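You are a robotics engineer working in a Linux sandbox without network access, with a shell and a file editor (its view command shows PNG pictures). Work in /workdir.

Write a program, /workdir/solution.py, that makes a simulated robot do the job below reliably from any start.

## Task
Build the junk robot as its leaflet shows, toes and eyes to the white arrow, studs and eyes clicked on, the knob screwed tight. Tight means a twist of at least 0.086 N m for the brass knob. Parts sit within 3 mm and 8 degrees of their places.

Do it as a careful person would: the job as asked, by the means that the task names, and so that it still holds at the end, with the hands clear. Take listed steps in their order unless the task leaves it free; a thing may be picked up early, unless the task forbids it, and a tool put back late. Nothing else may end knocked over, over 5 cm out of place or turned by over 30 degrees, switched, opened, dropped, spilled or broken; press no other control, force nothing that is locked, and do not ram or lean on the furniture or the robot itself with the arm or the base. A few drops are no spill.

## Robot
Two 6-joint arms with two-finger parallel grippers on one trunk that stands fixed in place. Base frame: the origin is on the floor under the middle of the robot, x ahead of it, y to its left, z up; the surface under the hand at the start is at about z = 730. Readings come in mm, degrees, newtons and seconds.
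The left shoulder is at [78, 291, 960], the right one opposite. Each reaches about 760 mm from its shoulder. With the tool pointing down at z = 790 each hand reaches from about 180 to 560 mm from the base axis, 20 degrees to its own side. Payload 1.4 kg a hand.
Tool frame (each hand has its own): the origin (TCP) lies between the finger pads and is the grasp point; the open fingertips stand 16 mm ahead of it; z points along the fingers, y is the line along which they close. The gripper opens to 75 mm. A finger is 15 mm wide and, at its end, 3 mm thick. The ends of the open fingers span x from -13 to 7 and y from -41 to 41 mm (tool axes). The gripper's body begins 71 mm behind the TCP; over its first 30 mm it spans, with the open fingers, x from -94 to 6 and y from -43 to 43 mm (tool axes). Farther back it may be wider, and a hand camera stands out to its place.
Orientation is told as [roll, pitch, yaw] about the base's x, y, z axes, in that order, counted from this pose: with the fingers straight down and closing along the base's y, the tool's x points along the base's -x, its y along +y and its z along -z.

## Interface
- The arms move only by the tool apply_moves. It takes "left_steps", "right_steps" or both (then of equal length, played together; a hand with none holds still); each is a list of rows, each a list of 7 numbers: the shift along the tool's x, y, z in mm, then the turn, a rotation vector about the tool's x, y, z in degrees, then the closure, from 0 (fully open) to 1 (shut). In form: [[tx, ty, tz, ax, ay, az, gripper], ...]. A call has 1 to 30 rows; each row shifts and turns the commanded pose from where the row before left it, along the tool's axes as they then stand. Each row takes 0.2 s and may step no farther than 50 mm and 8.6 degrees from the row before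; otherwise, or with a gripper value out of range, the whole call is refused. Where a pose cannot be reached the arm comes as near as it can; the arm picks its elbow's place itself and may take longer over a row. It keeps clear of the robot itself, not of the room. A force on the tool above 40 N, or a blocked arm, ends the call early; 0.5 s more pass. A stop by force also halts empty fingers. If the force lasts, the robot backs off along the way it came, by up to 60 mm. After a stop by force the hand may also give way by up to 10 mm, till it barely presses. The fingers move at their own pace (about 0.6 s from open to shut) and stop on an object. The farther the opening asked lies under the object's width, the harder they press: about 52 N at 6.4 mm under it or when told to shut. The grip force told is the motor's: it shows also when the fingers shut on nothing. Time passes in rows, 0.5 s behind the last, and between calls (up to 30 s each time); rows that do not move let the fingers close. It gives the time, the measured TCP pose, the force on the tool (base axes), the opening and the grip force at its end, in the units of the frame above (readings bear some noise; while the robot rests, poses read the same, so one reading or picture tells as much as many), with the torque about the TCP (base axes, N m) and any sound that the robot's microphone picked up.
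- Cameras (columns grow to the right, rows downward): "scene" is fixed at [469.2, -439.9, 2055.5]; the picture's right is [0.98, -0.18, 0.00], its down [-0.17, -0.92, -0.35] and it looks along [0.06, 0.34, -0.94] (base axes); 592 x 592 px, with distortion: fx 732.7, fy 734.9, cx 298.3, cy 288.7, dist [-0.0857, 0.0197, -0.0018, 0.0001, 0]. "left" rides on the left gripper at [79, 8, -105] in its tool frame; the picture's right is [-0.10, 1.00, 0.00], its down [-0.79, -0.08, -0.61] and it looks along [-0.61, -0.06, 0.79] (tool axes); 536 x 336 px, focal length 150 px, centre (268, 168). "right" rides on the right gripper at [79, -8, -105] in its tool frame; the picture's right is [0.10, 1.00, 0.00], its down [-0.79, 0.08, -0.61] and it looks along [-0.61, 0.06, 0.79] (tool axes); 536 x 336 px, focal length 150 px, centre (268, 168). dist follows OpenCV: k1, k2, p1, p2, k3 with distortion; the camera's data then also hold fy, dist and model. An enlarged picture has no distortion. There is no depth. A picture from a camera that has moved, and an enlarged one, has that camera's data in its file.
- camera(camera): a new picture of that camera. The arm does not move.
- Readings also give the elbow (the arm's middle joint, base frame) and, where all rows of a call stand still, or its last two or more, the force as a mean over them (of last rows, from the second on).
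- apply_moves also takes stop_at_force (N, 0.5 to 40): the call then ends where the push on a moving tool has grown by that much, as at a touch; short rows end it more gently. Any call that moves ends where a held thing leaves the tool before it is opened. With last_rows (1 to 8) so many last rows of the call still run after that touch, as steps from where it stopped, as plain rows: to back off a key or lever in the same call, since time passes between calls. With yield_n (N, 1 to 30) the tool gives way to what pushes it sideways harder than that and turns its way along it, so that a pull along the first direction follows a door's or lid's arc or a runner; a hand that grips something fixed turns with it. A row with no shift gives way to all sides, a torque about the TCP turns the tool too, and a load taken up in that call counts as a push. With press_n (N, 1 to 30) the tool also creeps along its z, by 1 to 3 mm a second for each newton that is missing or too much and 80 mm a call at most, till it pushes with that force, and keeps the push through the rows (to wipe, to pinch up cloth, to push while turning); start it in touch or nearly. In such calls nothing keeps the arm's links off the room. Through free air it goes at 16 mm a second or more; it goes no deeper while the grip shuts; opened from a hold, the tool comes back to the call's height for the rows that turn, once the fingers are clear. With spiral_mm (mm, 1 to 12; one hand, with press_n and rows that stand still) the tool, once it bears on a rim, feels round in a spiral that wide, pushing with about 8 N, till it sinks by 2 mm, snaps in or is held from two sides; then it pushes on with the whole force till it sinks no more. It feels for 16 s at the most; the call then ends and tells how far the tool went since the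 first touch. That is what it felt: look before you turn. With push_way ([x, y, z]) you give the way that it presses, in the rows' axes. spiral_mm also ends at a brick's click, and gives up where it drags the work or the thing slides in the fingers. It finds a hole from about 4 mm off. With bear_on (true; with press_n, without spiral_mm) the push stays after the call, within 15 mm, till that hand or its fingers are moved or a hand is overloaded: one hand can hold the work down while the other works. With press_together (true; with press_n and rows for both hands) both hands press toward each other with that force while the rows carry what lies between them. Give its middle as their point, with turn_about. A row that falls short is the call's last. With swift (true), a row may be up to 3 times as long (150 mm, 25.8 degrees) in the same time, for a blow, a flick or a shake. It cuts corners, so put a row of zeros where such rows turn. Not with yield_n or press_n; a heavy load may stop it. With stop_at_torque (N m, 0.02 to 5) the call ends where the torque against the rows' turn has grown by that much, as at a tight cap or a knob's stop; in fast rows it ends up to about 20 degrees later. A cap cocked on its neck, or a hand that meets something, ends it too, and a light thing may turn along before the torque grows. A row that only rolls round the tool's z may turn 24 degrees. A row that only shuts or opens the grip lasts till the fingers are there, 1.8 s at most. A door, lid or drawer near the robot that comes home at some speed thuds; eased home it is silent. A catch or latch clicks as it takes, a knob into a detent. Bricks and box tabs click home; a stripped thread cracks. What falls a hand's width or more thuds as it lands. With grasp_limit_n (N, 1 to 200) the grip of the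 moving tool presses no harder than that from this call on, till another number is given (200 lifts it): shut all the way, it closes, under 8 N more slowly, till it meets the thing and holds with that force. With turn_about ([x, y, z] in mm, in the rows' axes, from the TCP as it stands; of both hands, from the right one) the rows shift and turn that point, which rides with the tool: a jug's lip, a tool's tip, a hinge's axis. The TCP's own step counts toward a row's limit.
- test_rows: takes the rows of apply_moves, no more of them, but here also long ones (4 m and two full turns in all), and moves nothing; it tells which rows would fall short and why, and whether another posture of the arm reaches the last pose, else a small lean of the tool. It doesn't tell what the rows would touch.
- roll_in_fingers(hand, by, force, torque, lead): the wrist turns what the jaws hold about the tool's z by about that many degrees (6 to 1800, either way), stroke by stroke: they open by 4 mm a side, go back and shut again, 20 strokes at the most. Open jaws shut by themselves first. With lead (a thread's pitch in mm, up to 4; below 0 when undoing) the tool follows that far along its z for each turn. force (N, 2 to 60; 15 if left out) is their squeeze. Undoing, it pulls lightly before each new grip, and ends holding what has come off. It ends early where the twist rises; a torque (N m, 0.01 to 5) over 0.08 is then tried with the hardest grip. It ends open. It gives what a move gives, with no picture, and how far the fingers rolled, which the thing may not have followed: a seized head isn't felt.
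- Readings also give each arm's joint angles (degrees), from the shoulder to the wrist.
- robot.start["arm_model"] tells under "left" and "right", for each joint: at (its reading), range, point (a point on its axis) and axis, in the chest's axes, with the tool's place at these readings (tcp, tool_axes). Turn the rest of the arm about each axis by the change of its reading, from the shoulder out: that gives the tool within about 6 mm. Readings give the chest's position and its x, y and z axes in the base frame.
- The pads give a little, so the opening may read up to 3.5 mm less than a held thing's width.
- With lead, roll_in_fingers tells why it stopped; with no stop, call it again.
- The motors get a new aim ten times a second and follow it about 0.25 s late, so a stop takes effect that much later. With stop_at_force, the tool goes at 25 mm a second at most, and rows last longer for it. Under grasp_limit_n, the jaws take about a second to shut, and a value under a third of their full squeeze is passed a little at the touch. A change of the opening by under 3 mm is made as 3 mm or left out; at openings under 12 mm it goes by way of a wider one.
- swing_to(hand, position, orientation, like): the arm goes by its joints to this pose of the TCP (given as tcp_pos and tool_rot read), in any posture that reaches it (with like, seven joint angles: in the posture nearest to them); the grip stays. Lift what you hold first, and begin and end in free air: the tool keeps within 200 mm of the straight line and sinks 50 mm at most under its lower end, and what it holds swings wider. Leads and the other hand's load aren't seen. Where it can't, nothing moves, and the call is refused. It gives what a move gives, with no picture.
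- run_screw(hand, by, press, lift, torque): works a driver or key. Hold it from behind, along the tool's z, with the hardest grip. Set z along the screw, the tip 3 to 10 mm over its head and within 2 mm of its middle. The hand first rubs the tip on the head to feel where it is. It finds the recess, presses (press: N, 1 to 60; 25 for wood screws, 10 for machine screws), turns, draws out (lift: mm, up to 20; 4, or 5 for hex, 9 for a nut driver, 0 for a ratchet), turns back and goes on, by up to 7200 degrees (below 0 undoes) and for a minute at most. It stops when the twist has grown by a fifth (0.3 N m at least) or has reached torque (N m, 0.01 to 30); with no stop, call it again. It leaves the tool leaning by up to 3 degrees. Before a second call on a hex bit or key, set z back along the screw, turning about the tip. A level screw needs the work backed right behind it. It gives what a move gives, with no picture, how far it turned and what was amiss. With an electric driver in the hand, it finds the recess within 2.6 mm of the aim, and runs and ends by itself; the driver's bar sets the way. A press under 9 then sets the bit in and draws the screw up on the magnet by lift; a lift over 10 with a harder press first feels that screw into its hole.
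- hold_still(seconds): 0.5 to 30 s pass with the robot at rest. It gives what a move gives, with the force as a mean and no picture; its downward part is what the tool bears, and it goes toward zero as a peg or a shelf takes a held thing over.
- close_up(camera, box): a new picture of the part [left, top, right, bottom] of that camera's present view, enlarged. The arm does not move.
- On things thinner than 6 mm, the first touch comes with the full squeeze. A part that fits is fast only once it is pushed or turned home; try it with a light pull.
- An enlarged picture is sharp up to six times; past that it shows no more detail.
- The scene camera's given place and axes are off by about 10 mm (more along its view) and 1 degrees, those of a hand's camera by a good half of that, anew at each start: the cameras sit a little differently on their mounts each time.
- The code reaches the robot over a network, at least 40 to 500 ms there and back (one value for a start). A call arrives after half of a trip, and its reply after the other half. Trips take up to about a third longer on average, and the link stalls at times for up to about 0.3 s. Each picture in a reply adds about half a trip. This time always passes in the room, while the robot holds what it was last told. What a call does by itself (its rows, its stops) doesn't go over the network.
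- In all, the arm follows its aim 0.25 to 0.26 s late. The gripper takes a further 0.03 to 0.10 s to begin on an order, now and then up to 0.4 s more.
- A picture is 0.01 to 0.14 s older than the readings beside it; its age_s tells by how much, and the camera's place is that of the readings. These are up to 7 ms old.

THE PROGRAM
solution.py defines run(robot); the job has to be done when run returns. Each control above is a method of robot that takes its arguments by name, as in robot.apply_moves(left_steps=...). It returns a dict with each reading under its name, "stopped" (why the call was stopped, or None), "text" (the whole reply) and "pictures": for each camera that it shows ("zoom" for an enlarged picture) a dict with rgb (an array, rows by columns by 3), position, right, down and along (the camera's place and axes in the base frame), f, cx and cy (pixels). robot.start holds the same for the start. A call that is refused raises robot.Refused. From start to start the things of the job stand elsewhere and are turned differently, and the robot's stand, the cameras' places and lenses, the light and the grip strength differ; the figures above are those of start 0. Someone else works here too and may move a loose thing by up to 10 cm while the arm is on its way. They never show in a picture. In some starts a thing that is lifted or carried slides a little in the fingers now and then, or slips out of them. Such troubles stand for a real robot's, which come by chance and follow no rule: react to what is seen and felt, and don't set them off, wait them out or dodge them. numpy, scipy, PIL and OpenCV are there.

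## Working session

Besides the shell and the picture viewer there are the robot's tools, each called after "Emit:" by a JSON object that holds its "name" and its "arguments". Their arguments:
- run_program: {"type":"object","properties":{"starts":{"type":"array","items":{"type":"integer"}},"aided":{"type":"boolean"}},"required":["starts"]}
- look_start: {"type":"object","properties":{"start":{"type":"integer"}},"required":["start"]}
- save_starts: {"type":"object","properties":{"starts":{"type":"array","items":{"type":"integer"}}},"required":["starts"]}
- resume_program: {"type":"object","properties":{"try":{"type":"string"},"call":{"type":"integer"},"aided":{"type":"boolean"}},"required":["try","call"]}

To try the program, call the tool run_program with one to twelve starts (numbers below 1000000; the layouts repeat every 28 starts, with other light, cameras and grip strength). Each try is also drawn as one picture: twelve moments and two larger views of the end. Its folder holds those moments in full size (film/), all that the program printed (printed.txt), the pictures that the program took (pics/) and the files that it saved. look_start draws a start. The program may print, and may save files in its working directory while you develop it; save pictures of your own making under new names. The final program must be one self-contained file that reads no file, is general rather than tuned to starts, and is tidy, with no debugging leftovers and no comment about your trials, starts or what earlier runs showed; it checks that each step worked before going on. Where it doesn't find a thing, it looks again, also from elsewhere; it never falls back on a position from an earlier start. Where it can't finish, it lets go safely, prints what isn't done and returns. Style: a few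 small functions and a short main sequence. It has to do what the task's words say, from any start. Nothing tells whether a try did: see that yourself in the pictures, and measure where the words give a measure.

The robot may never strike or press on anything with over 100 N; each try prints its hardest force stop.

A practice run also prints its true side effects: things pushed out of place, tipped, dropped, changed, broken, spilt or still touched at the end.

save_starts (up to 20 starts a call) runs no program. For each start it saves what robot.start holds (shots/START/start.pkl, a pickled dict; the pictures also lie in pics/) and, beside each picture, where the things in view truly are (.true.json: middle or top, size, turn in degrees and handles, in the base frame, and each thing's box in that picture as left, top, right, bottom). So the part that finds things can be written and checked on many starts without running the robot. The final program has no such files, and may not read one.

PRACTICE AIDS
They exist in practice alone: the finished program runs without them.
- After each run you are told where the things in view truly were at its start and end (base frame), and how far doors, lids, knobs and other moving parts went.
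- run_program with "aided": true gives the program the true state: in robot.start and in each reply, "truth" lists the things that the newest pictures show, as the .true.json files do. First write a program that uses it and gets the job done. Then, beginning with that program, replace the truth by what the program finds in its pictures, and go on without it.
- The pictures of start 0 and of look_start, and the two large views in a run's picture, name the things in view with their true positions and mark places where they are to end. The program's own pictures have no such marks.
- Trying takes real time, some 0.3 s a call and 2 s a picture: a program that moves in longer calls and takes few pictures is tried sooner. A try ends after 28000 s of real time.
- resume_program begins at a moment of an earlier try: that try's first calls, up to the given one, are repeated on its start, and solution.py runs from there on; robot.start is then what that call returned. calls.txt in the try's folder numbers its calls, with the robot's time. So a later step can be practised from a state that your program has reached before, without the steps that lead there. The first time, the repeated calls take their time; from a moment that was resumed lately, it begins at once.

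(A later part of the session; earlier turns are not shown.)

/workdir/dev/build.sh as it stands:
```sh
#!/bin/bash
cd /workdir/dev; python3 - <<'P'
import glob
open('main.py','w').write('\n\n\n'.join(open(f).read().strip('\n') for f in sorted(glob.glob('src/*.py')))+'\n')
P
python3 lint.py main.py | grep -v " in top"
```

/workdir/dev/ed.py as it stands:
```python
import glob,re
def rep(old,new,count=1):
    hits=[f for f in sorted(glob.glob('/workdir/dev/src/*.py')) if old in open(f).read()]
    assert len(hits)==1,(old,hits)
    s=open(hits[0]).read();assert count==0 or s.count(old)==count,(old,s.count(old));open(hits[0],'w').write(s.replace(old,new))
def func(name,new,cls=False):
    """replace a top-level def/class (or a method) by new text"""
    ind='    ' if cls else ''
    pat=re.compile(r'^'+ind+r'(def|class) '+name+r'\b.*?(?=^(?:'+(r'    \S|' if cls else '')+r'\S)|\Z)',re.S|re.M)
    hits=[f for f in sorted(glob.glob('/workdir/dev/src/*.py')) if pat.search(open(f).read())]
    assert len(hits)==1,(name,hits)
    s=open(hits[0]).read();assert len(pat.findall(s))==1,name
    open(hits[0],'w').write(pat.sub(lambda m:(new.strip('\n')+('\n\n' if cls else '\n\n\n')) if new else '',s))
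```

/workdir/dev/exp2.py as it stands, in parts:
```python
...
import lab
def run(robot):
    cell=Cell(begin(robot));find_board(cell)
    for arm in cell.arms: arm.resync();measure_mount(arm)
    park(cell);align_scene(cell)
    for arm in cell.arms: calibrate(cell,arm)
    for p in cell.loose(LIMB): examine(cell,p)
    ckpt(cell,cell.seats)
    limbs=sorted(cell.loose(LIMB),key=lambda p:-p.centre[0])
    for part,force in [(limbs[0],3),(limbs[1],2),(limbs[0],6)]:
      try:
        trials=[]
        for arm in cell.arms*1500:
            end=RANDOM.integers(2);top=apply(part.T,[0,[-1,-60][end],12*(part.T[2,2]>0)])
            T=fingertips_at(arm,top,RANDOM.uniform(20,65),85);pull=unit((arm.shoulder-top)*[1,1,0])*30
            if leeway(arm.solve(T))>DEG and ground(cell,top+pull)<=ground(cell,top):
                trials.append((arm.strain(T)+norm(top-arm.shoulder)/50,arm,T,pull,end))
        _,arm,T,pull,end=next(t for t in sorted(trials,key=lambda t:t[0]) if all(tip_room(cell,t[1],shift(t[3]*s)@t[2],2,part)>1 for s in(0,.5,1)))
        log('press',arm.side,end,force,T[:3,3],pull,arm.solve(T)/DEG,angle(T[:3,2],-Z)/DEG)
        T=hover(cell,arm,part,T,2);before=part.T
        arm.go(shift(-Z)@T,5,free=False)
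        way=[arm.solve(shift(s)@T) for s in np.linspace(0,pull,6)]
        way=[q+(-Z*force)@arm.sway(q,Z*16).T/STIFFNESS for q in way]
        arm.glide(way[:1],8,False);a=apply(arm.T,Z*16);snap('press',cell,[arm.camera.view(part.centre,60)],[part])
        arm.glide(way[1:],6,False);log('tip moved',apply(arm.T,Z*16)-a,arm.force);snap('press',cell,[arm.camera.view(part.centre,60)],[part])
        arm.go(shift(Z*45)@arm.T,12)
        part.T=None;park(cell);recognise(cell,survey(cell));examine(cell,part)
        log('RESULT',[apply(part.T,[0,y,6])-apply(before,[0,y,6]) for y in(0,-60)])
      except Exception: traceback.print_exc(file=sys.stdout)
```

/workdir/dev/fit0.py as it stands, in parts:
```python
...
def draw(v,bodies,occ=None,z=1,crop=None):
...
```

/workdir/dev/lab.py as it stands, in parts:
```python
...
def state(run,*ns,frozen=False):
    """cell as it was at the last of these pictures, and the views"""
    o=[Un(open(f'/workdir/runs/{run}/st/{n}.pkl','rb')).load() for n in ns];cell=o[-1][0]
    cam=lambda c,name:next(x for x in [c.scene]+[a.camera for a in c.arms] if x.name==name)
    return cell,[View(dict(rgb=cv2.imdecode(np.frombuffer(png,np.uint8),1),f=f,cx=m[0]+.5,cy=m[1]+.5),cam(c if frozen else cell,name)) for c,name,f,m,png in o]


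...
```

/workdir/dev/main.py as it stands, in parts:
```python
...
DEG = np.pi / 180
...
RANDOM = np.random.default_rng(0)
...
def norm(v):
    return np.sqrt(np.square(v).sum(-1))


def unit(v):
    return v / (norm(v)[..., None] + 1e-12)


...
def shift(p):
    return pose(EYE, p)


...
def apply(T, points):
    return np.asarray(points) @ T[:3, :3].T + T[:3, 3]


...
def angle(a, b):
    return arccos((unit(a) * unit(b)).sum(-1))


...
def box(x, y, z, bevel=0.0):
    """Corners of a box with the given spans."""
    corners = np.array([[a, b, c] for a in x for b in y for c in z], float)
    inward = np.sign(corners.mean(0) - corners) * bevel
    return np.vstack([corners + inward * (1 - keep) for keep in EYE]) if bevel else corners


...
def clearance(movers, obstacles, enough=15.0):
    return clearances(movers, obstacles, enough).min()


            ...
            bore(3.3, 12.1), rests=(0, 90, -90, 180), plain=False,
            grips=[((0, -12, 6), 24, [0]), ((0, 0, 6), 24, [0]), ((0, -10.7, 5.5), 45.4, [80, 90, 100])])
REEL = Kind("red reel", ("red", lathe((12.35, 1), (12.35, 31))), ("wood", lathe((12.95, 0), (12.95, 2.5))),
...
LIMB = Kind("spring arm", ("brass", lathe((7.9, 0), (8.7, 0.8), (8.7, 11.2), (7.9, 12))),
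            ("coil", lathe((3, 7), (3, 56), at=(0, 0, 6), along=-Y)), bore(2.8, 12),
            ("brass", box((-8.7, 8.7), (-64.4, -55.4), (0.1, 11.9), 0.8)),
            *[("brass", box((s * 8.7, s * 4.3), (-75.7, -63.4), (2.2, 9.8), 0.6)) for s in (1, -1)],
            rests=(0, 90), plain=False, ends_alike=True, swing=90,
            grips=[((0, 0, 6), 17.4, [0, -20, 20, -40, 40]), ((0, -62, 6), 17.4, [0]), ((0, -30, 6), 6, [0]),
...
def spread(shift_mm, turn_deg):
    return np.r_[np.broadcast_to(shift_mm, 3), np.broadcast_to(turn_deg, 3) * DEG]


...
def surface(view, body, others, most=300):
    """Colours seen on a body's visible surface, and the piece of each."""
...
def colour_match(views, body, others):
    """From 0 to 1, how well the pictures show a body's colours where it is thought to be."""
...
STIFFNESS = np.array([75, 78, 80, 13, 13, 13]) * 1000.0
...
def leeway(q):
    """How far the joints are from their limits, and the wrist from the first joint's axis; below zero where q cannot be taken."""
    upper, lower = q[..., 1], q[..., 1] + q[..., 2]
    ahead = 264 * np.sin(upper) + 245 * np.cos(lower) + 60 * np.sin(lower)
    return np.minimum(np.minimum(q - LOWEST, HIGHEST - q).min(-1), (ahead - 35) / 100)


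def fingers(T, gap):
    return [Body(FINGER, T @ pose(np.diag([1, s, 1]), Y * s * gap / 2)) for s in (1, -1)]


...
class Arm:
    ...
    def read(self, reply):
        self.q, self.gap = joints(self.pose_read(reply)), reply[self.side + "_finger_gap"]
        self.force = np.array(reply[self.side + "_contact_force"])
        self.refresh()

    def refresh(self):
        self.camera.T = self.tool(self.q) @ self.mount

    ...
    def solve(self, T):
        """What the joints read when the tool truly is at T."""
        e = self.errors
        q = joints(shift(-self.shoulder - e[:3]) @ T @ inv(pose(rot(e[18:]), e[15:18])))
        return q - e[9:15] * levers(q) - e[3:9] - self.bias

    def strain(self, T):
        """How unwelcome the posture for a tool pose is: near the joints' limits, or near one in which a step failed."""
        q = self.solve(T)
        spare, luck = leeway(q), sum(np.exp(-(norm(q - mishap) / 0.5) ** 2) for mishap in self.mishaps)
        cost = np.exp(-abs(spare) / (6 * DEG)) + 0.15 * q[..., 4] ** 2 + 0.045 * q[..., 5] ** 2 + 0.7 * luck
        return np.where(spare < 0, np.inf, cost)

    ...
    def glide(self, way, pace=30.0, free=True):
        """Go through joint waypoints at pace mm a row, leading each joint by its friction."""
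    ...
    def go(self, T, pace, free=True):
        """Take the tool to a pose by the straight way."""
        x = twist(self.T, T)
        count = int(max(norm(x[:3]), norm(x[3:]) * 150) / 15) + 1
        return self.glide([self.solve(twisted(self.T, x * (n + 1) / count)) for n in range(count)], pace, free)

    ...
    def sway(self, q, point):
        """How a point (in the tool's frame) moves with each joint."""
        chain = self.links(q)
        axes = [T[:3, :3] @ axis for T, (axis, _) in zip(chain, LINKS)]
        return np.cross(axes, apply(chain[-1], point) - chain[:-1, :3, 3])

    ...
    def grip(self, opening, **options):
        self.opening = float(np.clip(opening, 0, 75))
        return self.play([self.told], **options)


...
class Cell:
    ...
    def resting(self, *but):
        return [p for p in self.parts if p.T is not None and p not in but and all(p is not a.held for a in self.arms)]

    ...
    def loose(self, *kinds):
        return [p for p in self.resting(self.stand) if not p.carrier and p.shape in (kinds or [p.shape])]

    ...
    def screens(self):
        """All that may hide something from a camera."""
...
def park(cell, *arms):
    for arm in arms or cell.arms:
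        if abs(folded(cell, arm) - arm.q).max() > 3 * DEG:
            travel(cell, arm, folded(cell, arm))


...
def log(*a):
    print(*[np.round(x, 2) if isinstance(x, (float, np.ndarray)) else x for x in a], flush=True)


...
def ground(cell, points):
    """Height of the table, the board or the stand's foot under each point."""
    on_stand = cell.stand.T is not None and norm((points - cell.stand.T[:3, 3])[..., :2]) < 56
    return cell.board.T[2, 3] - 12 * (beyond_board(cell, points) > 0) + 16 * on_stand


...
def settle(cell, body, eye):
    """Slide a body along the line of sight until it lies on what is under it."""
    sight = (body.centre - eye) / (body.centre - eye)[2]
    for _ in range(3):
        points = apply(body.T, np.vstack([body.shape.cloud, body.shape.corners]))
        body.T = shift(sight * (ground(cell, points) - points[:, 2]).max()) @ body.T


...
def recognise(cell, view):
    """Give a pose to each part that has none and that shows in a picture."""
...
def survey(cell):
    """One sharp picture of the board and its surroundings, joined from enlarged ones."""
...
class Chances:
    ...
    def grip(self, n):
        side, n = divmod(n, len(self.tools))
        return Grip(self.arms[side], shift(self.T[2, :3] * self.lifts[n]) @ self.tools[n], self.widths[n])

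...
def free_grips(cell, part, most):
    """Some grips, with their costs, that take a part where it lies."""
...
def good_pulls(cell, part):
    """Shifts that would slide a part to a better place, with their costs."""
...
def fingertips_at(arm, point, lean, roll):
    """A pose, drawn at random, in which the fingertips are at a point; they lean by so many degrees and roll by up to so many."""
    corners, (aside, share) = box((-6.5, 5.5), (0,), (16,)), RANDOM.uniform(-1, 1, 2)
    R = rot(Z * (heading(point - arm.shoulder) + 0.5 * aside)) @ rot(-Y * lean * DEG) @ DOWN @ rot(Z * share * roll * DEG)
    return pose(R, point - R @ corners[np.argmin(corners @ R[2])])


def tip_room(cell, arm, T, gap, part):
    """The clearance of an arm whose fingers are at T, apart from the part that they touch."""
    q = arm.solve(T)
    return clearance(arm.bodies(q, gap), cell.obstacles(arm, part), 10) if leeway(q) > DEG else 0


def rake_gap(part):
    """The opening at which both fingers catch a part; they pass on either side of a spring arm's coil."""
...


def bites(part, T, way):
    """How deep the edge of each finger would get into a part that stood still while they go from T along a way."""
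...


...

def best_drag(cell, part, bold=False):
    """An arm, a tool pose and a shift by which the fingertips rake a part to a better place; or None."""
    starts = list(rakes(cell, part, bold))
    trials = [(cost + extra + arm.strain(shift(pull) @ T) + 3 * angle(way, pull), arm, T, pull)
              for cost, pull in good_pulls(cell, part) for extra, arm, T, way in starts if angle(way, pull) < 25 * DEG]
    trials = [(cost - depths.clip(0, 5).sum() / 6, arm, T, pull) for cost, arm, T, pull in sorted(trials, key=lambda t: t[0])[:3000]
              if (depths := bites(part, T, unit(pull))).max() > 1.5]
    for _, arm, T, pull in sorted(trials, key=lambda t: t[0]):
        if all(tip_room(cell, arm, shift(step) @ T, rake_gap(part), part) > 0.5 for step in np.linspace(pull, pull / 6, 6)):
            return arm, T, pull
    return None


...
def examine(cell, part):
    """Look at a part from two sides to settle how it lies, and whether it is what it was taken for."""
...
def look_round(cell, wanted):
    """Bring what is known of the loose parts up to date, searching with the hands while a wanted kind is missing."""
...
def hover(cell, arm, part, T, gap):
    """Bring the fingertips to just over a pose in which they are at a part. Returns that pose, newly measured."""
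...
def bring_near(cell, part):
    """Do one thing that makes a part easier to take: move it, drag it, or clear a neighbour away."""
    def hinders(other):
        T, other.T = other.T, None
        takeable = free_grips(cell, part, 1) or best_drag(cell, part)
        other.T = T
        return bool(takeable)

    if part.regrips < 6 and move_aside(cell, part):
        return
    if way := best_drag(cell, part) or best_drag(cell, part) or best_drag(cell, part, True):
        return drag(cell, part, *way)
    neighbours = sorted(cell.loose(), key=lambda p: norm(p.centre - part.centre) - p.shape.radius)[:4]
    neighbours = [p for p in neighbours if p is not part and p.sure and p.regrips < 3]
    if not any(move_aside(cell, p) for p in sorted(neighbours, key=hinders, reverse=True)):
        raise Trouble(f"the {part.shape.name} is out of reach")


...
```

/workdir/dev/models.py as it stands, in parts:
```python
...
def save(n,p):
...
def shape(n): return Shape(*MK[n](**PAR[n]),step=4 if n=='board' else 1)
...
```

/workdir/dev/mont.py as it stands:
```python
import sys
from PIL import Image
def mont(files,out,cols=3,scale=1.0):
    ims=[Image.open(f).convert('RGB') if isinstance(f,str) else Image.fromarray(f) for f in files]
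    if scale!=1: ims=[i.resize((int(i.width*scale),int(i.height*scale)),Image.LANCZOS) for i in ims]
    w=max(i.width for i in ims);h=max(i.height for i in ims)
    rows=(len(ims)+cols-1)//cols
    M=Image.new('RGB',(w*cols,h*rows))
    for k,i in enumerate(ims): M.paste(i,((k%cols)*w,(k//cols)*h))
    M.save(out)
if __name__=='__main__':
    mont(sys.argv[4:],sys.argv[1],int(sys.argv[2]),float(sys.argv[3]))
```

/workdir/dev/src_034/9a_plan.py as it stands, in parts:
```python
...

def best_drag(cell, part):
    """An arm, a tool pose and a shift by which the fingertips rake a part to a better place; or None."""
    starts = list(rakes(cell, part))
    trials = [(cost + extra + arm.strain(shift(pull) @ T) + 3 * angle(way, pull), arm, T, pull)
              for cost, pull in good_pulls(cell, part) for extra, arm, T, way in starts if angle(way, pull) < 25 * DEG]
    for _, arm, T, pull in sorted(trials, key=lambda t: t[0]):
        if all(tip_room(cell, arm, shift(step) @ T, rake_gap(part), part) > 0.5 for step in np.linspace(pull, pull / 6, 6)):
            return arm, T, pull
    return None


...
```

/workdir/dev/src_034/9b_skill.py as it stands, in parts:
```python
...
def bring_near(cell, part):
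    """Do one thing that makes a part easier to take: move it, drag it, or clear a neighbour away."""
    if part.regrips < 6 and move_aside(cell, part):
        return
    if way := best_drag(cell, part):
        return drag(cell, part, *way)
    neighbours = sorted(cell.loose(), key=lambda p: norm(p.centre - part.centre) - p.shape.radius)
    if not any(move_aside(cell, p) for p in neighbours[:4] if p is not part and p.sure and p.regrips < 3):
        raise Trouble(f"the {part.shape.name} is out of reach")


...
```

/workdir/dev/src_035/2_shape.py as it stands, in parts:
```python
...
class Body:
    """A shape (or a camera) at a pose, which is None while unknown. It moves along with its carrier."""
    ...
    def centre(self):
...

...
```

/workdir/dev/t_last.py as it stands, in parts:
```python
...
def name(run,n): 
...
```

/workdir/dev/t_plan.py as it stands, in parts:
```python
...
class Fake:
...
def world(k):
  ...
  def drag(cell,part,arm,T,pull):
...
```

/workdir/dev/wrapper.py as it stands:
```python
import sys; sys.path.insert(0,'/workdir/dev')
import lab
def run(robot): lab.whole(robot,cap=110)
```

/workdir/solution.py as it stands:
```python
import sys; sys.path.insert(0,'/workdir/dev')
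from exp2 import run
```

```bash
cd /workdir/dev; R=../runs/037_start176/ov; ls $R; python3 mont.py /tmp/m.png 2 1 $R/*press.jpg ../runs/037_start12/ov/*press.jpg
```

```text
0078_hand.jpg
0081_hand.jpg
0082_exam.jpg
0084_hand.jpg
0087_hand.jpg
0088_exam.jpg
0095_hand.jpg
0096_see.jpg
0101_press.jpg
0103_press.jpg
0120_hand.jpg
0123_hand.jpg
0124_exam.jpg
0129_hand.jpg
0130_see.jpg
0135_press.jpg
0137_press.jpg
0156_hand.jpg
0159_hand.jpg
0160_exam.jpg
0166_hand.jpg
```

View /tmp/m.png

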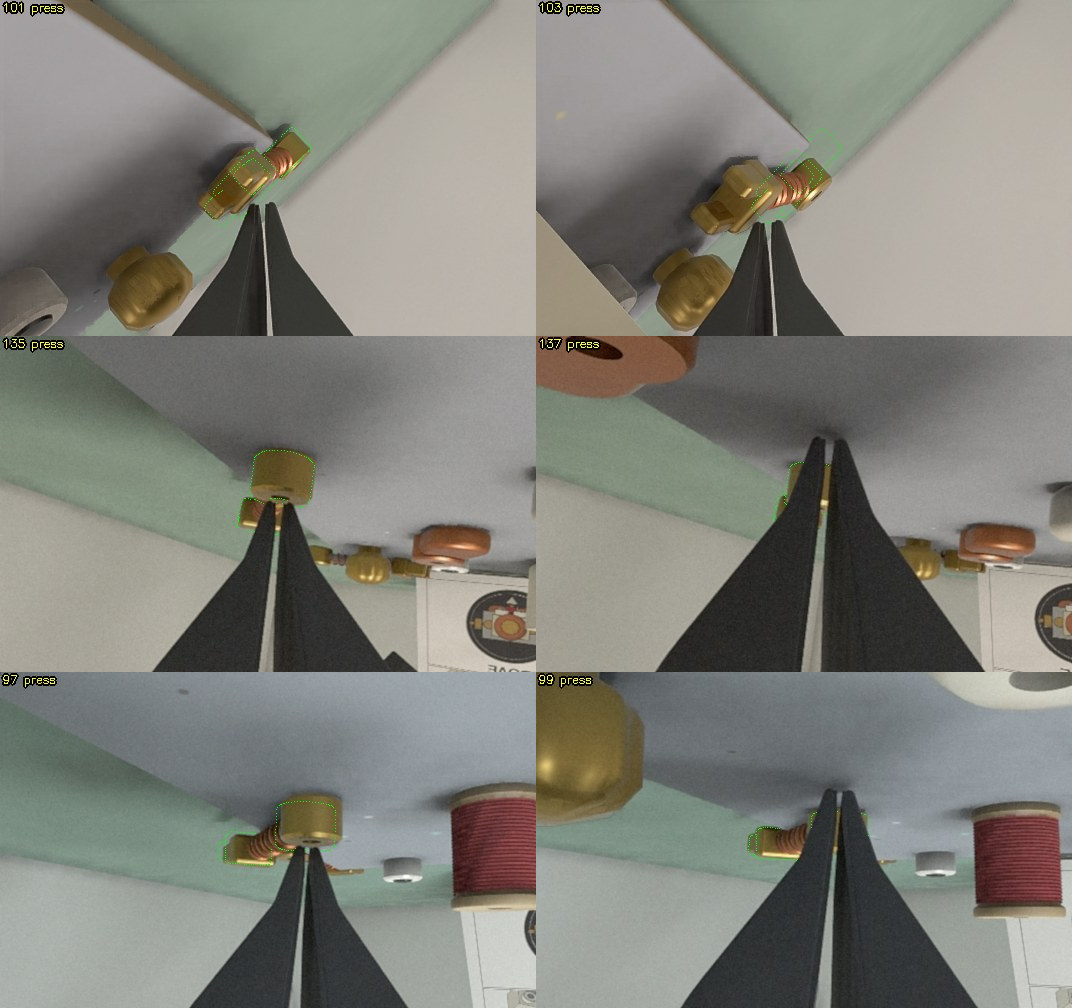

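```bash
cd /workdir/dev; python3 - <<'E'
s=open('exp2.py').read()
s=s.replace("for part,force in [(limbs[0],3),(limbs[1],2),(limbs[0],6)]:","for part,force,end,roll in [(limbs[1],f,e,r) for f,e,r in[(4,0,0),(4,1,0),(4,0,1),(4,1,1),(8,0,0),(8,1,1),(8,0,1)]]:")
s=s.replace("end=RANDOM.integers(2);top=apply(part.T,[0,[-1,-60][end],","top=apply(part.T,[0,[-5.5,-60][end],")
s=s.replace("*30\n","*12\n").replace("if leeway(arm.solve(T))>DEG and","if (abs(T[2,1])>.6 if roll else abs(T[2,1])<.1) and leeway(arm.solve(T))>DEG and")
s=s.replace("log('press',arm.side,end,force,T[:3,3],pull,arm.solve(T)/DEG,angle(T[:3,2],-Z)/DEG)","log('press',arm.side,'end',end,'F',force,'roll',roll,angle(T[:3,2],-Z)/DEG)")
s=s.replace("part.T=None;park(cell);recognise(cell,survey(cell));examine(cell,part)","part.T=shift(pull/2)@part.T;examine(cell,part)")
s=s.replace("log('RESULT',[apply(part.T,[0,y,6])-apply(before,[0,y,6]) for y in(0,-60)])","log('RESULT',*[apply(part.T,[0,y,6])-apply(before,[0,y,6]) for y in(0,-60)])")
s=s.replace("def run(robot):\n","def run(robot):\n    main.log=lambda*a:0\n")
open('exp2.py','w').write(s)
E
```

```text
(no output)
```

Emit:
{"name": "run_program", "arguments": {"starts": [176,5]}}

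```text
start 176: the program ran to its end; ended at 400 s after 194 calls; force stops 0; side effects: none; picture: runs/038_start176/film.png
truly, at the start (base frame, mm): iron stand middle [456.0, 103.0, 791.0], turned -45.0 degrees; copper shoe middle [596.0, -12.0, 748.0], turned -66.0 degrees; red cotton reel middle [484.0, -17.0, 758.0], turned -71.0 degrees; china bead middle [233.0, 29.0, 741.0], turned -29.0 degrees; copper shoe middle [488.0, -184.0, 748.0], turned 78.0 degrees; red cotton reel middle [363.0, 138.0, 758.0], turned -157.0 degrees; china bead middle [512.0, -54.0, 749.0], turned 154.0 degrees; tea tin middle [382.0, 280.0, 824.0], turned -45.0 degrees; spring arm middle [591.0, -103.0, 748.0], turned 108.0 degrees; spring arm middle [722.0, 8.0, 744.0], turned -124.0 degrees; red cog middle [302.0, 80.0, 748.0], turned 153.0 degrees; collar cog middle [352.0, 212.0, 748.0], turned -76.0 degrees; spice tin middle [589.0, 77.0, 760.0], turned -45.0 degrees; bell dome middle [299.0, 245.0, 753.0], turned -45.0 degrees; blue bead middle [491.0, 199.0, 749.0], turned -60.0 degrees; shoulder stud middle [383.0, 22.0, 748.0], turned 57.0 degrees
truly, at the end (base frame, mm): iron stand middle [456.0, 103.0, 791.0], turned -45.0 degrees; copper shoe middle [596.0, -12.0, 748.0], turned -66.0 degrees; red cotton reel middle [484.0, -17.0, 758.0], turned -71.0 degrees; china bead middle [232.0, 29.0, 741.0], turned -29.0 degrees; copper shoe middle [488.0, -184.0, 748.0], turned 78.0 degrees; red cotton reel middle [363.0, 138.0, 758.0], turned -157.0 degrees; china bead middle [512.0, -54.0, 749.0], turned 154.0 degrees; tea tin middle [382.0, 280.0, 824.0], turned -45.0 degrees; spring arm middle [546.0, -119.0, 748.0], turned 107.0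 degrees; spring arm middle [722.0, 8.0, 744.0], turned -124.0 degrees; red cog middle [302.0, 80.0, 748.0], turned 153.0 degrees; collar cog middle [352.0, 212.0, 748.0], turned -76.0 degrees; spice tin middle [589.0, 77.0, 760.0], turned -45.0 degrees; bell dome middle [299.0, 245.0, 753.0], turned -45.0 degrees; blue bead middle [491.0, 199.0, 749.0], turned -60.0 degrees; shoulder stud middle [382.0, 22.0, 748.0], turned 57.0 degrees
#88 == ckpt clock 168 cpu 25 real 110
#88 press right end 0 F 4 roll 0 44.9
#98 tip moved [-10.57  -3.28   0.4 ] [1.1 1.2 2.5]
#107 RESULT [-6.01 -1.78 -0.  ] [-5.99 -1.85 -0.  ]
Traceback (most recent call last):
  File "/workdir/dev/exp2.py", line 20, in run
    _,arm,T,pull,end=next(t for t in sorted(trials,key=lambda t:t[0]) if all(tip_room(cell,t[1],shift(t[3]*s)@t[2],2,part)>1 for s in(0,.5,1)))
                     ~~~~^^^^^^^^^^^^^^^^^^^^^^^^^^^^^^^^^^^^^^^^^^^^^^^^^^^^^^^^^^^^^^^^^^^^^^^^^^^^^^^^^^^^^^^^^^^^^^^^^^^^^^^^^^^^^^^^^^^^^^
StopIteration
#107 press right end 0 F 4 roll 1 53.92
#116 tip moved [-9.17 -3.07  0.71] [0.4 1.4 1.9]
#124 RESULT [-5.78 -2.39  0.  ] [-6.02 -1.67  0.  ]
#124 press right end 1 F 4 roll 1 58.55
#133 tip moved [-9.49 -3.67  0.2 ] [1.8 1.1 1.8]
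#141 RESULT [-9.17 -3.8  -0.  ] [-9.27 -3.53 -0.  ]
#141 press right end 0 F 8 roll 0 40.96
#151 tip moved [-7.97 -3.19  0.58] [ 1.8 -0.2  5. ]
#159 RESULT [-5.77 -2.09 -0.  ] [-5.77 -2.1   0.  ]
#159 press right end 1 F 8 roll 1 54.05
#168 tip moved [-11.68  -3.42   0.5 ] [1.4 0.3 6.8]
#176 RESULT [-11.22  -4.43  -0.  ] [-11.24  -4.37  -0.  ]
#176 press right end 0 F 8 roll 1 49.91
#186 tip moved [-11.51  -3.52  -1.12] [1.3 0.9 5.5]
#194 RESULT [-7.33 -0.46  0.  ] [-6.85 -1.89  0.  ]

start 5: the program crashed; ended at 143 s after 84 calls; force stops 0; side effects: none; picture: runs/038_start5/film.png
truly, at the start (base frame, mm): iron stand middle [436.0, 101.0, 791.0], turned -5.0 degrees; copper shoe middle [312.0, 159.0, 748.0], turned -158.0 degrees; red cotton reel middle [342.0, 194.0, 758.0], turned 137.0 degrees; china bead middle [324.0, -68.0, 741.0], turned -45.0 degrees; copper shoe middle [368.0, -9.0, 748.0], turned 136.0 degrees; red cotton reel middle [409.0, -40.0, 758.0], turned -137.0 degrees; china bead middle [593.0, -78.0, 749.0], turned 72.0 degrees; tea tin middle [382.0, 280.0, 824.0], turned -45.0 degrees; spring arm middle [544.0, -158.0, 747.0], turned 81.0 degrees; spring arm middle [660.0, 35.0, 748.0], turned 145.0 degrees; red cog middle [242.0, 47.0, 748.0], turned 126.0 degrees; collar cog middle [567.0, -17.0, 748.0], turned 41.0 degrees; spice tin middle [589.0, 77.0, 760.0], turned -45.0 degrees; bell dome middle [299.0, 245.0, 753.0], turned -45.0 degrees; blue bead middle [474.0, -29.0, 749.0], turned 151.0 degrees; shoulder stud middle [247.0, 115.0, 748.0], turned -70.0 degrees
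truly, at the end (base frame, mm): iron stand middle [436.0, 101.0, 791.0], turned -5.0 degrees; copper shoe middle [312.0, 159.0, 748.0], turned -158.0 degrees; red cotton reel middle [342.0, 194.0, 758.0], turned 137.0 degrees; china bead middle [324.0, -68.0, 741.0], turned -45.0 degrees; copper shoe middle [368.0, -9.0, 748.0], turned 136.0 degrees; red cotton reel middle [409.0, -40.0, 758.0], turned -137.0 degrees; china bead middle [593.0, -78.0, 749.0], turned 72.0 degrees; tea tin middle [382.0, 280.0, 824.0], turned -45.0 degrees; spring arm middle [544.0, -158.0, 747.0], turned 81.0 degrees; spring arm middle [660.0, 35.0, 748.0], turned 145.0 degrees; red cog middle [242.0, 47.0, 748.0], turned 126.0 degrees; collar cog middle [567.0, -17.0, 748.0], turned 41.0 degrees; spice tin middle [589.0, 77.0, 760.0], turned -45.0 degrees; bell dome middle [299.0, 245.0, 753.0], turned -45.0 degrees; blue bead middle [474.0, -29.0, 749.0], turned 151.0 degrees; shoulder stud middle [247.0, 115.0, 748.0], turned -70.0 degrees
#84 == ckpt clock 142 cpu 25 real 96
Traceback (most recent call last):
  File "/workdir/dev/exp2.py", line 12, in run
    for part,force,end,roll in [(limbs[1],f,e,r) for f,e,r in[(4,0,0),(4,1,0),(4,0,1),(4,1,1),(8,0,0),(8,1,1),(8,0,1)]]:
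                                 ~~~~~^^^
IndexError: list index out of range
```

```bash
cd /workdir/dev; cat > t_.py <<'E'
from lab import *
main.log=lambda*a:print(*a)
cell,(v,)=state('037_start176',166);p=max(cell.loose(LIMB),key=lambda p:p.centre[0]);scr=[b for b in cell.screens() if b is not p]
locate=copy(v.camera.T);marks=[cell.board]+cell.resting()
fit([v], marks, {v.camera: spread(1.2, 0.3)}, cell.screens(), (8, 4, 3))
b=Body(LIMB,p.T);print(len(surface(v,b,scr)[1]),len(surface(v,b,[])[1]),colour_match([v],b,scr),fit([v],[b],{b:spread(1,1)},scr,(5,3)))
Image.fromarray(cv2.resize(draw(v,marks,cell.screens()),None,fx=2,fy=2)).save('/tmp/a.png')
E
python3 t_.py; cat src/2_shape.py | sed -n 30,135p
```

```text
220 220 0.1724669739795248 [0.24]

    def edges(self, step):
        """Rows of point, tangent and the normals of the two faces that meet there."""
        hull, normal = self.hull, self.hull.equations[:, :3]
        f, k = np.nonzero(hull.neighbors > np.arange(len(normal))[:, None])
        g = hull.neighbors[f, k]
        a, b = (self.corners[hull.simplices[f, (k + i) % 3]] for i in (1, 2))
        count = np.ceil(norm(b - a) / step).astype(int) * ((normal[f] * normal[g]).sum(1) < 1 - 1e-6)
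        e = np.repeat(np.arange(len(f)), count)
        t = (np.arange(len(e)) - (np.cumsum(count) - count)[e] + 0.5) / count[e]
        return np.c_[a[e] + (b - a)[e] * t[:, None], unit(b - a)[e], normal[f[e]], normal[g[e]]]

    def skin(self, step):
        """Rows of point and normal, spread over the surface."""
        faces = self.corners[self.hull.simplices]
        area = norm(np.cross(faces[:, 1] - faces[:, 0], faces[:, 2] - faces[:, 0])) / 2
        f = RANDOM.choice(len(area), int(area.sum() / step ** 2) + 1, p=area / area.sum())
        share = RANDOM.dirichlet([1, 1, 1], len(f))
        return np.c_[(faces[f] * share[..., None]).sum(1), self.hull.equations[f, :3]]


class Shape:
    """A union of convex pieces, with samples of its edges and its surface."""

    def __init__(self, *pieces, step=1.0, crease=0.5, berth=0.0):
        self.pieces, self.crease, self.berth = [Piece(*p) for p in pieces], crease, berth
        self.colours = np.array([COLOURS[p.colour] for p in self.pieces])
        self.edges = self.outside([p.edges(step)[:0 if p.colour == "coil" else None] for p in self.pieces])
        self.skin = self.outside([p.skin(1.5 * step) for p in self.pieces])
        self.corners = np.vstack([p.corners for p in self.pieces])
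        self.centre = (self.corners.max(0) + self.corners.min(0)) / 2
        self.radius = norm(self.corners - self.centre).max()
        points = np.vstack([self.edges[:, :3], self.skin[:, :3]])
        self.cloud = points[np.unique(points // (4 * step), axis=0, return_index=True)[1]]

    def outside(self, samples):
        rows = np.vstack([np.c_[s, np.full(len(s), k)] for k, s in enumerate(samples)])
        for piece in self.pieces:
            rows = rows[piece.distance(rows[:, :3]) > -0.02]
        return RANDOM.permutation(rows)

    def hides(self, eye, rays, lengths):
        """Which of the rays from the eye meet the shape before their end."""
        hidden = np.zeros(len(rays), bool)
        for piece in self.pieces:
            i = np.flatnonzero(passes(eye, rays, lengths, piece.centre, piece.radius) & ~hidden)
            if len(i):
                slope = rays[i] @ piece.planes[:, :3].T + 1e-12
                t = -(piece.planes[:, :3] @ eye + piece.planes[:, 3] + 0.04) / slope
                enter, out = np.where(slope < 0, t, -1e9).max(1), np.where(slope > 0, t, 1e9).min(1)
                hidden[i] = (enter < out) & (enter < lengths[i]) & (enter > 0)
        return hidden


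def passes(eye, rays, lengths, centre, radius):
    t = rays @ (centre - eye)
    return ((centre - eye) @ (centre - eye) - t * t < radius ** 2) & (t - radius < lengths) & (t + radius > 0)


class Body:
    """A shape (or a camera) at a pose, which is None while unknown. It moves along with its carrier."""

    def __init__(self, shape, T, berth=0.0):
        self.shape, self.local, self.carrier = shape, T, None
        self.berth = berth + (shape.berth if shape else 0)

    @property
    def T(self):
        return self.carrier.T @ self.local if self.carrier else self.local

    @T.setter
    def T(self, T):
        self.local = rigid(inv(self.carrier.T) @ T) if self.carrier else T

    @property
    def centre(self):
        return apply(self.T, self.shape.centre)

    def attach(self, carrier):
        T, self.carrier = self.T, carrier
        self.T = T

    def rides(self, other):
        return self is other or bool(self.carrier) and self.carrier.rides(other)


def clearances(movers, obstacles, enough):
    """The distance of each mover from each obstacle, less their berths; never more than enough."""
    centres = np.array([b.centre for b in obstacles])
    radii = np.array([b.shape.radius + b.berth for b in obstacles])
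    gaps = np.full((len(movers), len(obstacles)), float(enough))
    for a, row in zip(movers, gaps):
        for n in np.flatnonzero(norm(centres - a.centre) - radii < a.shape.radius + a.berth + enough):
            small, large = sorted((a, obstacles[n]), key=lambda b: b.shape.radius)
            points, berth = apply(inv(large.T) @ small.T, small.shape.cloud), small.berth + large.berth
            for piece in large.shape.pieces:
                near = points[(abs(points - piece.centre) < piece.half + row[n] + berth).all(1)]
                if len(near):
                    row[n] = min(row[n], piece.distance(near).min() - berth)
    return gaps


def clearance(movers, obstacles, enough=15.0):
    return clearances(movers, obstacles, enough).min()
```

View /tmp/a.png

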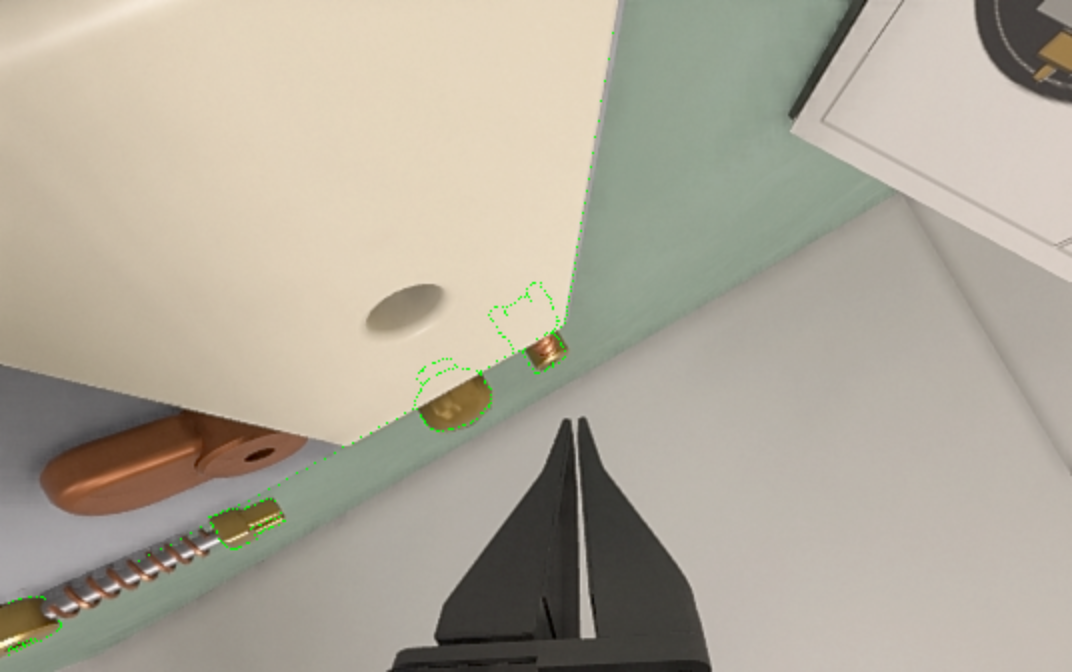

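```bash
cd /workdir/dev; cp wrapper.py /workdir/solution.py; cat > e_.py <<'E'
from ed import *
func('rakes','''def crown(part, point):
    """The top of a part over one of its points."""
    skin, point = apply(part.T, part.shape.skin[:, :3]), apply(part.T, point)
    return np.r_[point[:2], skin[norm((skin - point)[:, :2]) < 8, 2].max()]


def touches(cell, tops, count):
    """Ways, drawn at random, to have the fingertips at one of these points, leaning as its distance asks: arm, pose, point."""
    for arm in cell.arms * count:
        top = tops[RANDOM.integers(len(tops))]
        lean = np.interp(norm((top - arm.shoulder)[:2]), [380, 730], [0, 64]) + RANDOM.uniform(-10, 10)
        yield arm, fingertips_at(arm, top, lean, 75), top


def rakes(cell, part, pulls):
    """Ways to hook the fingers' edges over a part's far rim and pull: cost, arm, tool pose, shift, opening, force."""
    gap, trials = rake_gap(part), []
    for arm, T, top in touches(cell, [crown(part, grip[0]) - Z for grip in part.shape.grips], 500):
        T = T @ shift(Z * RANDOM.uniform(4, 16))
        way, depths = unit(T[:3, 0] * [1, 1, 0]), top[2] - apply(T, [[6, s * gap / 2, 16] for s in (1, -1)])[:, 2]
        if depths.min() < 0.5 or leeway(arm.solve(T)) < 0 or tip_room(cell, arm, shift(Z * 2) @ T, gap, part) < 1:
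            continue
        behind = (shift(-way * by) @ T for by in np.arange(6, 60, 1.5))
        T = next((P for P in behind if clearance(fingers(P, gap), [part], 3) > 1.5), None)
        if T is not None and all(tip_room(cell, arm, shift(Z * up) @ T, gap, part) > 1 + up / 8 for up in (0, 22)):
            extra = arm.strain(T) - bites(part, T, way).clip(0, 5).sum() / 8 + abs(T[2, 1])
            trials += [(cost + extra + arm.strain(shift(pull) @ T) + 3 * angle(way, pull), arm, T, pull)
                       for cost, pull in pulls if angle(way, pull) < 25 * DEG]
    return [(cost - depths.clip(0, 5).sum() / 6, arm, T, pull, gap, 0)
            for cost, arm, T, pull in sorted(trials, key=lambda t: t[0])[:3000] if (depths := bites(part, T, unit(pull))).max() > 1.5]


def presses(cell, part, pulls):
    """Ways to pin a part's leading end under a fingertip and pull: cost, arm, tool pose, shift, opening, force."""
    def stays_level(top, pull):
        path = top + np.linspace(0, pull, 8)[:, None] + box((-6, 6), (-6, 6), (0,))
        return (ground(cell, path[1:]) == ground(cell, top)).all() and (top - part.centre) @ unit(pull) > -8

    tops, trials = [crown(part, point) for point, width, *_ in part.shape.grips if width > 10], []
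    pulls = {id(top): [(cost + norm(pull) / 60, pull) for cost, pull in pulls if stays_level(top, pull)] for top in tops}
    for arm, T, top in touches(cell, tops, 1200):
        T = T @ shift(Y * np.clip(11 * T[2, 1], -3.8, 3.8))
        if pulls[id(top)] and all(tip_room(cell, arm, shift(Z * up) @ T, 2, part) > 1 + up / 8 for up in (0, 22)):
            costs, shifts = map(np.array, zip(*pulls[id(top)]))
            costs = costs + arm.strain(T) + arm.strain(np.array([shift(pull) for pull in shifts]) @ T)
            trials += [(costs[n], arm, shift(-2 * unit(shifts[n])) @ T, shifts[n], 2, 6) for n in np.argsort(costs)[:15]]
    return [trial for trial in trials if trial[0] < np.inf]
''')
func('best_drag','''def best_drag(cell, part):
    """The arm, tool pose, shift, opening and downward force by which the fingertips drag a part to a better place; or None."""
    for ways in (presses, rakes) if part.shape is LIMB else (rakes, rakes, presses):
        for _, arm, T, pull, gap, force in sorted(ways(cell, part, good_pulls(cell, part)), key=lambda t: t[0]):
            if all(tip_room(cell, arm, shift(step) @ T, gap, part) > 0.5 for step in np.linspace(pull, pull / 6, 6)):
                return arm, T, pull, gap, force
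    return None
''')
func('drag','''def drag(cell, part, arm, start, pull, gap, force):
    """Drag a part along with the fingertips, then look where it has got to."""
    log("drag", part.shape.name, arm.side, start[:3, 3], pull, force, arm.solve(start) / DEG)
    start = shift(Z * -10) @ hover(cell, arm, part, start, gap)
    arm.go(start, 8, free=False)
    way = [arm.solve(shift(step) @ start) for step in np.linspace(0, pull, 6)]
    arm.glide([q - force * arm.sway(q, Z * 16)[:, 2] / STIFFNESS for q in way], 7, False)
    arm.go(shift(Z * 45) @ arm.T, 12)
    part.T = None
    look_round(cell, [part.shape])
''')
rep("if way := best_drag(cell, part) or best_drag(cell, part) or best_drag(cell, part, True):","if way := best_drag(cell, part):")
rep("""    neighbours = [p for p in neighbours if p is not part and p.sure and p.regrips < 3]""","""    neighbours = [p for p in neighbours if p is not part and p.sure and p.regrips < 3 and norm(p.centre - part.centre) < 220]""")
rep("grips=[((0, -12, 6), 24, [0]), ((0, 0, 6), 24, [0]), ((0, -10.7, 5.5), 45.4, [80, 90, 100])])","grips=[*[((0, y, 6), 24, [0]) for y in (-12, 0, -21)], ((0, -10.7, 5.5), 45.4, [80, 90, 100])])")
E
python3 e_.py; bash build.sh; cat > t_press.py <<'E'
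from t_plan import *
def trial(cell,part,tag):
    print(tag,part.shape.name[-3:],part.centre.round(),end=': ');t0=time.process_time()
    for n in range(6):
        if len(free_grips(cell,part,2))>1: print('OK',end='');break
        w=best_drag(cell,part)
        if not w:
            nb=[p for p in cell.loose() if p is not part and norm(p.centre-part.centre)<220 and free_grips(cell,p,1)]
            if not nb: print('FAIL',end='');break
            for p in nb: p.T=None
            print('clear',len(nb),end=' ');continue
        arm,T,pull,gap,F=w;print(f'({arm.side[0]} F{F} {pull[:2].round()} lean{angle(T[:3,2],-Z)/DEG:.0f} q6 {arm.solve(T)[5]/DEG:.0f})',end=' ')
        part.T=shift(.85*pull)@part.T;settle(cell,part,part.centre+Z*1000)
    print(' cpu %.0f'%(time.process_time()-t0),flush=True)
if __name__=='__main__':
  for k in eval(sys.argv[1]):
    for off in([0,0,0],[-25,0,0]):
        cell=world(k)
        for a in cell.arms: a.errors[:3]=off;a.refresh()
        trial(cell,max(cell.loose(LIMB),key=lambda p:p.centre[0]),f'{k} {off[0]}')
E
(python3 t_press.py "[0,3,6,8]" > /tmp/o1 2>&1 & python3 t_press.py "[12,23,54,55]" >/tmp/o2 2>&1; wait; cat /tmp/o1 /tmp/o2)
```

```text
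0 0 arm [739. -52. 748.]: (r F6 [-40. -30.] lean65 q6 -50) (r F6 [-83. -80.] lean56 q6 34) OK cpu 7
0 -25 arm [739. -52. 748.]: (r F6 [-21. -12.] lean69 q6 -54) (r F6 [-89. -91.] lean66 q6 -53) (r F6 [-84. -33.] lean50 q6 2) OK cpu 7
3 0 arm [737.  19. 746.]: (r F6 [-103.   29.] lean62 q6 -66) (r F6 [-30.  15.] lean55 q6 2) OK cpu 7
3 -25 arm [737.  19. 746.]: (l F6 [-29.  14.] lean57 q6 73) (l F6 [-77.  18.] lean58 q6 -56) (r F6 [-20.   4.] lean59 q6 -16) (r F6 [-89. -48.] lean53 q6 77) OK cpu 15
6 0 arm [739.  29. 746.]: (l F6 [-122.   33.] lean57 q6 -64) (l F6 [-44.   3.] lean48 q6 -2) OK cpu 11
6 -25 arm [739.  29. 746.]: (l F6 [-124.   29.] lean63 q6 -81) (l F6 [-18.  15.] lean48 q6 -8) (l F6 [-15.  15.] lean45 q6 -8) OK cpu 12
8 0 arm [722.   8. 744.]: (r F6 [-46.  22.] lean59 q6 -64) OK cpu 3
8 -25 arm [722.   8. 744.]: (r F6 [-66.   7.] lean61 q6 -80) (l F6 [-21.  -2.] lean56 q6 30) (r F6 [-44.  10.] lean54 q6 -4) (r F6 [-48.  24.] lean53 q6 -6) (r F6 [-45. -34.] lean47 q6 -2) OK cpu 30
12 0 arm [723.   7. 748.]: (r F6 [ -63. -111.] lean60 q6 -32) OK cpu 4
12 -25 arm [723.   7. 748.]: (r F6 [-84. -95.] lean65 q6 -44) (r F6 [-78. -80.] lean48 q6 -1) OK cpu 4
23 0 arm [ 680. -107.  745.]: (r F6 [-88.  28.] lean49 q6 -11) OK cpu 4
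23 -25 arm [ 680. -107.  745.]: (r F6 [-91.  37.] lean48 q6 2) OK cpu 3
54 0 arm [711.   9. 748.]: (r F6 [-41.  31.] lean60 q6 -52) (r F6 [-124.   11.] lean53 q6 -3) OK cpu 9
54 -25 arm [711.   9. 748.]: (r F6 [-114.  -47.] lean65 q6 -47) OK cpu 2
55 0 arm [701. -12. 746.]: (r F6 [-128.  -25.] lean55 q6 12) OK cpu 3
55 -25 arm [701. -12. 746.]: (r F6 [-76. -29.] lean63 q6 -48) OK cpu 2
```

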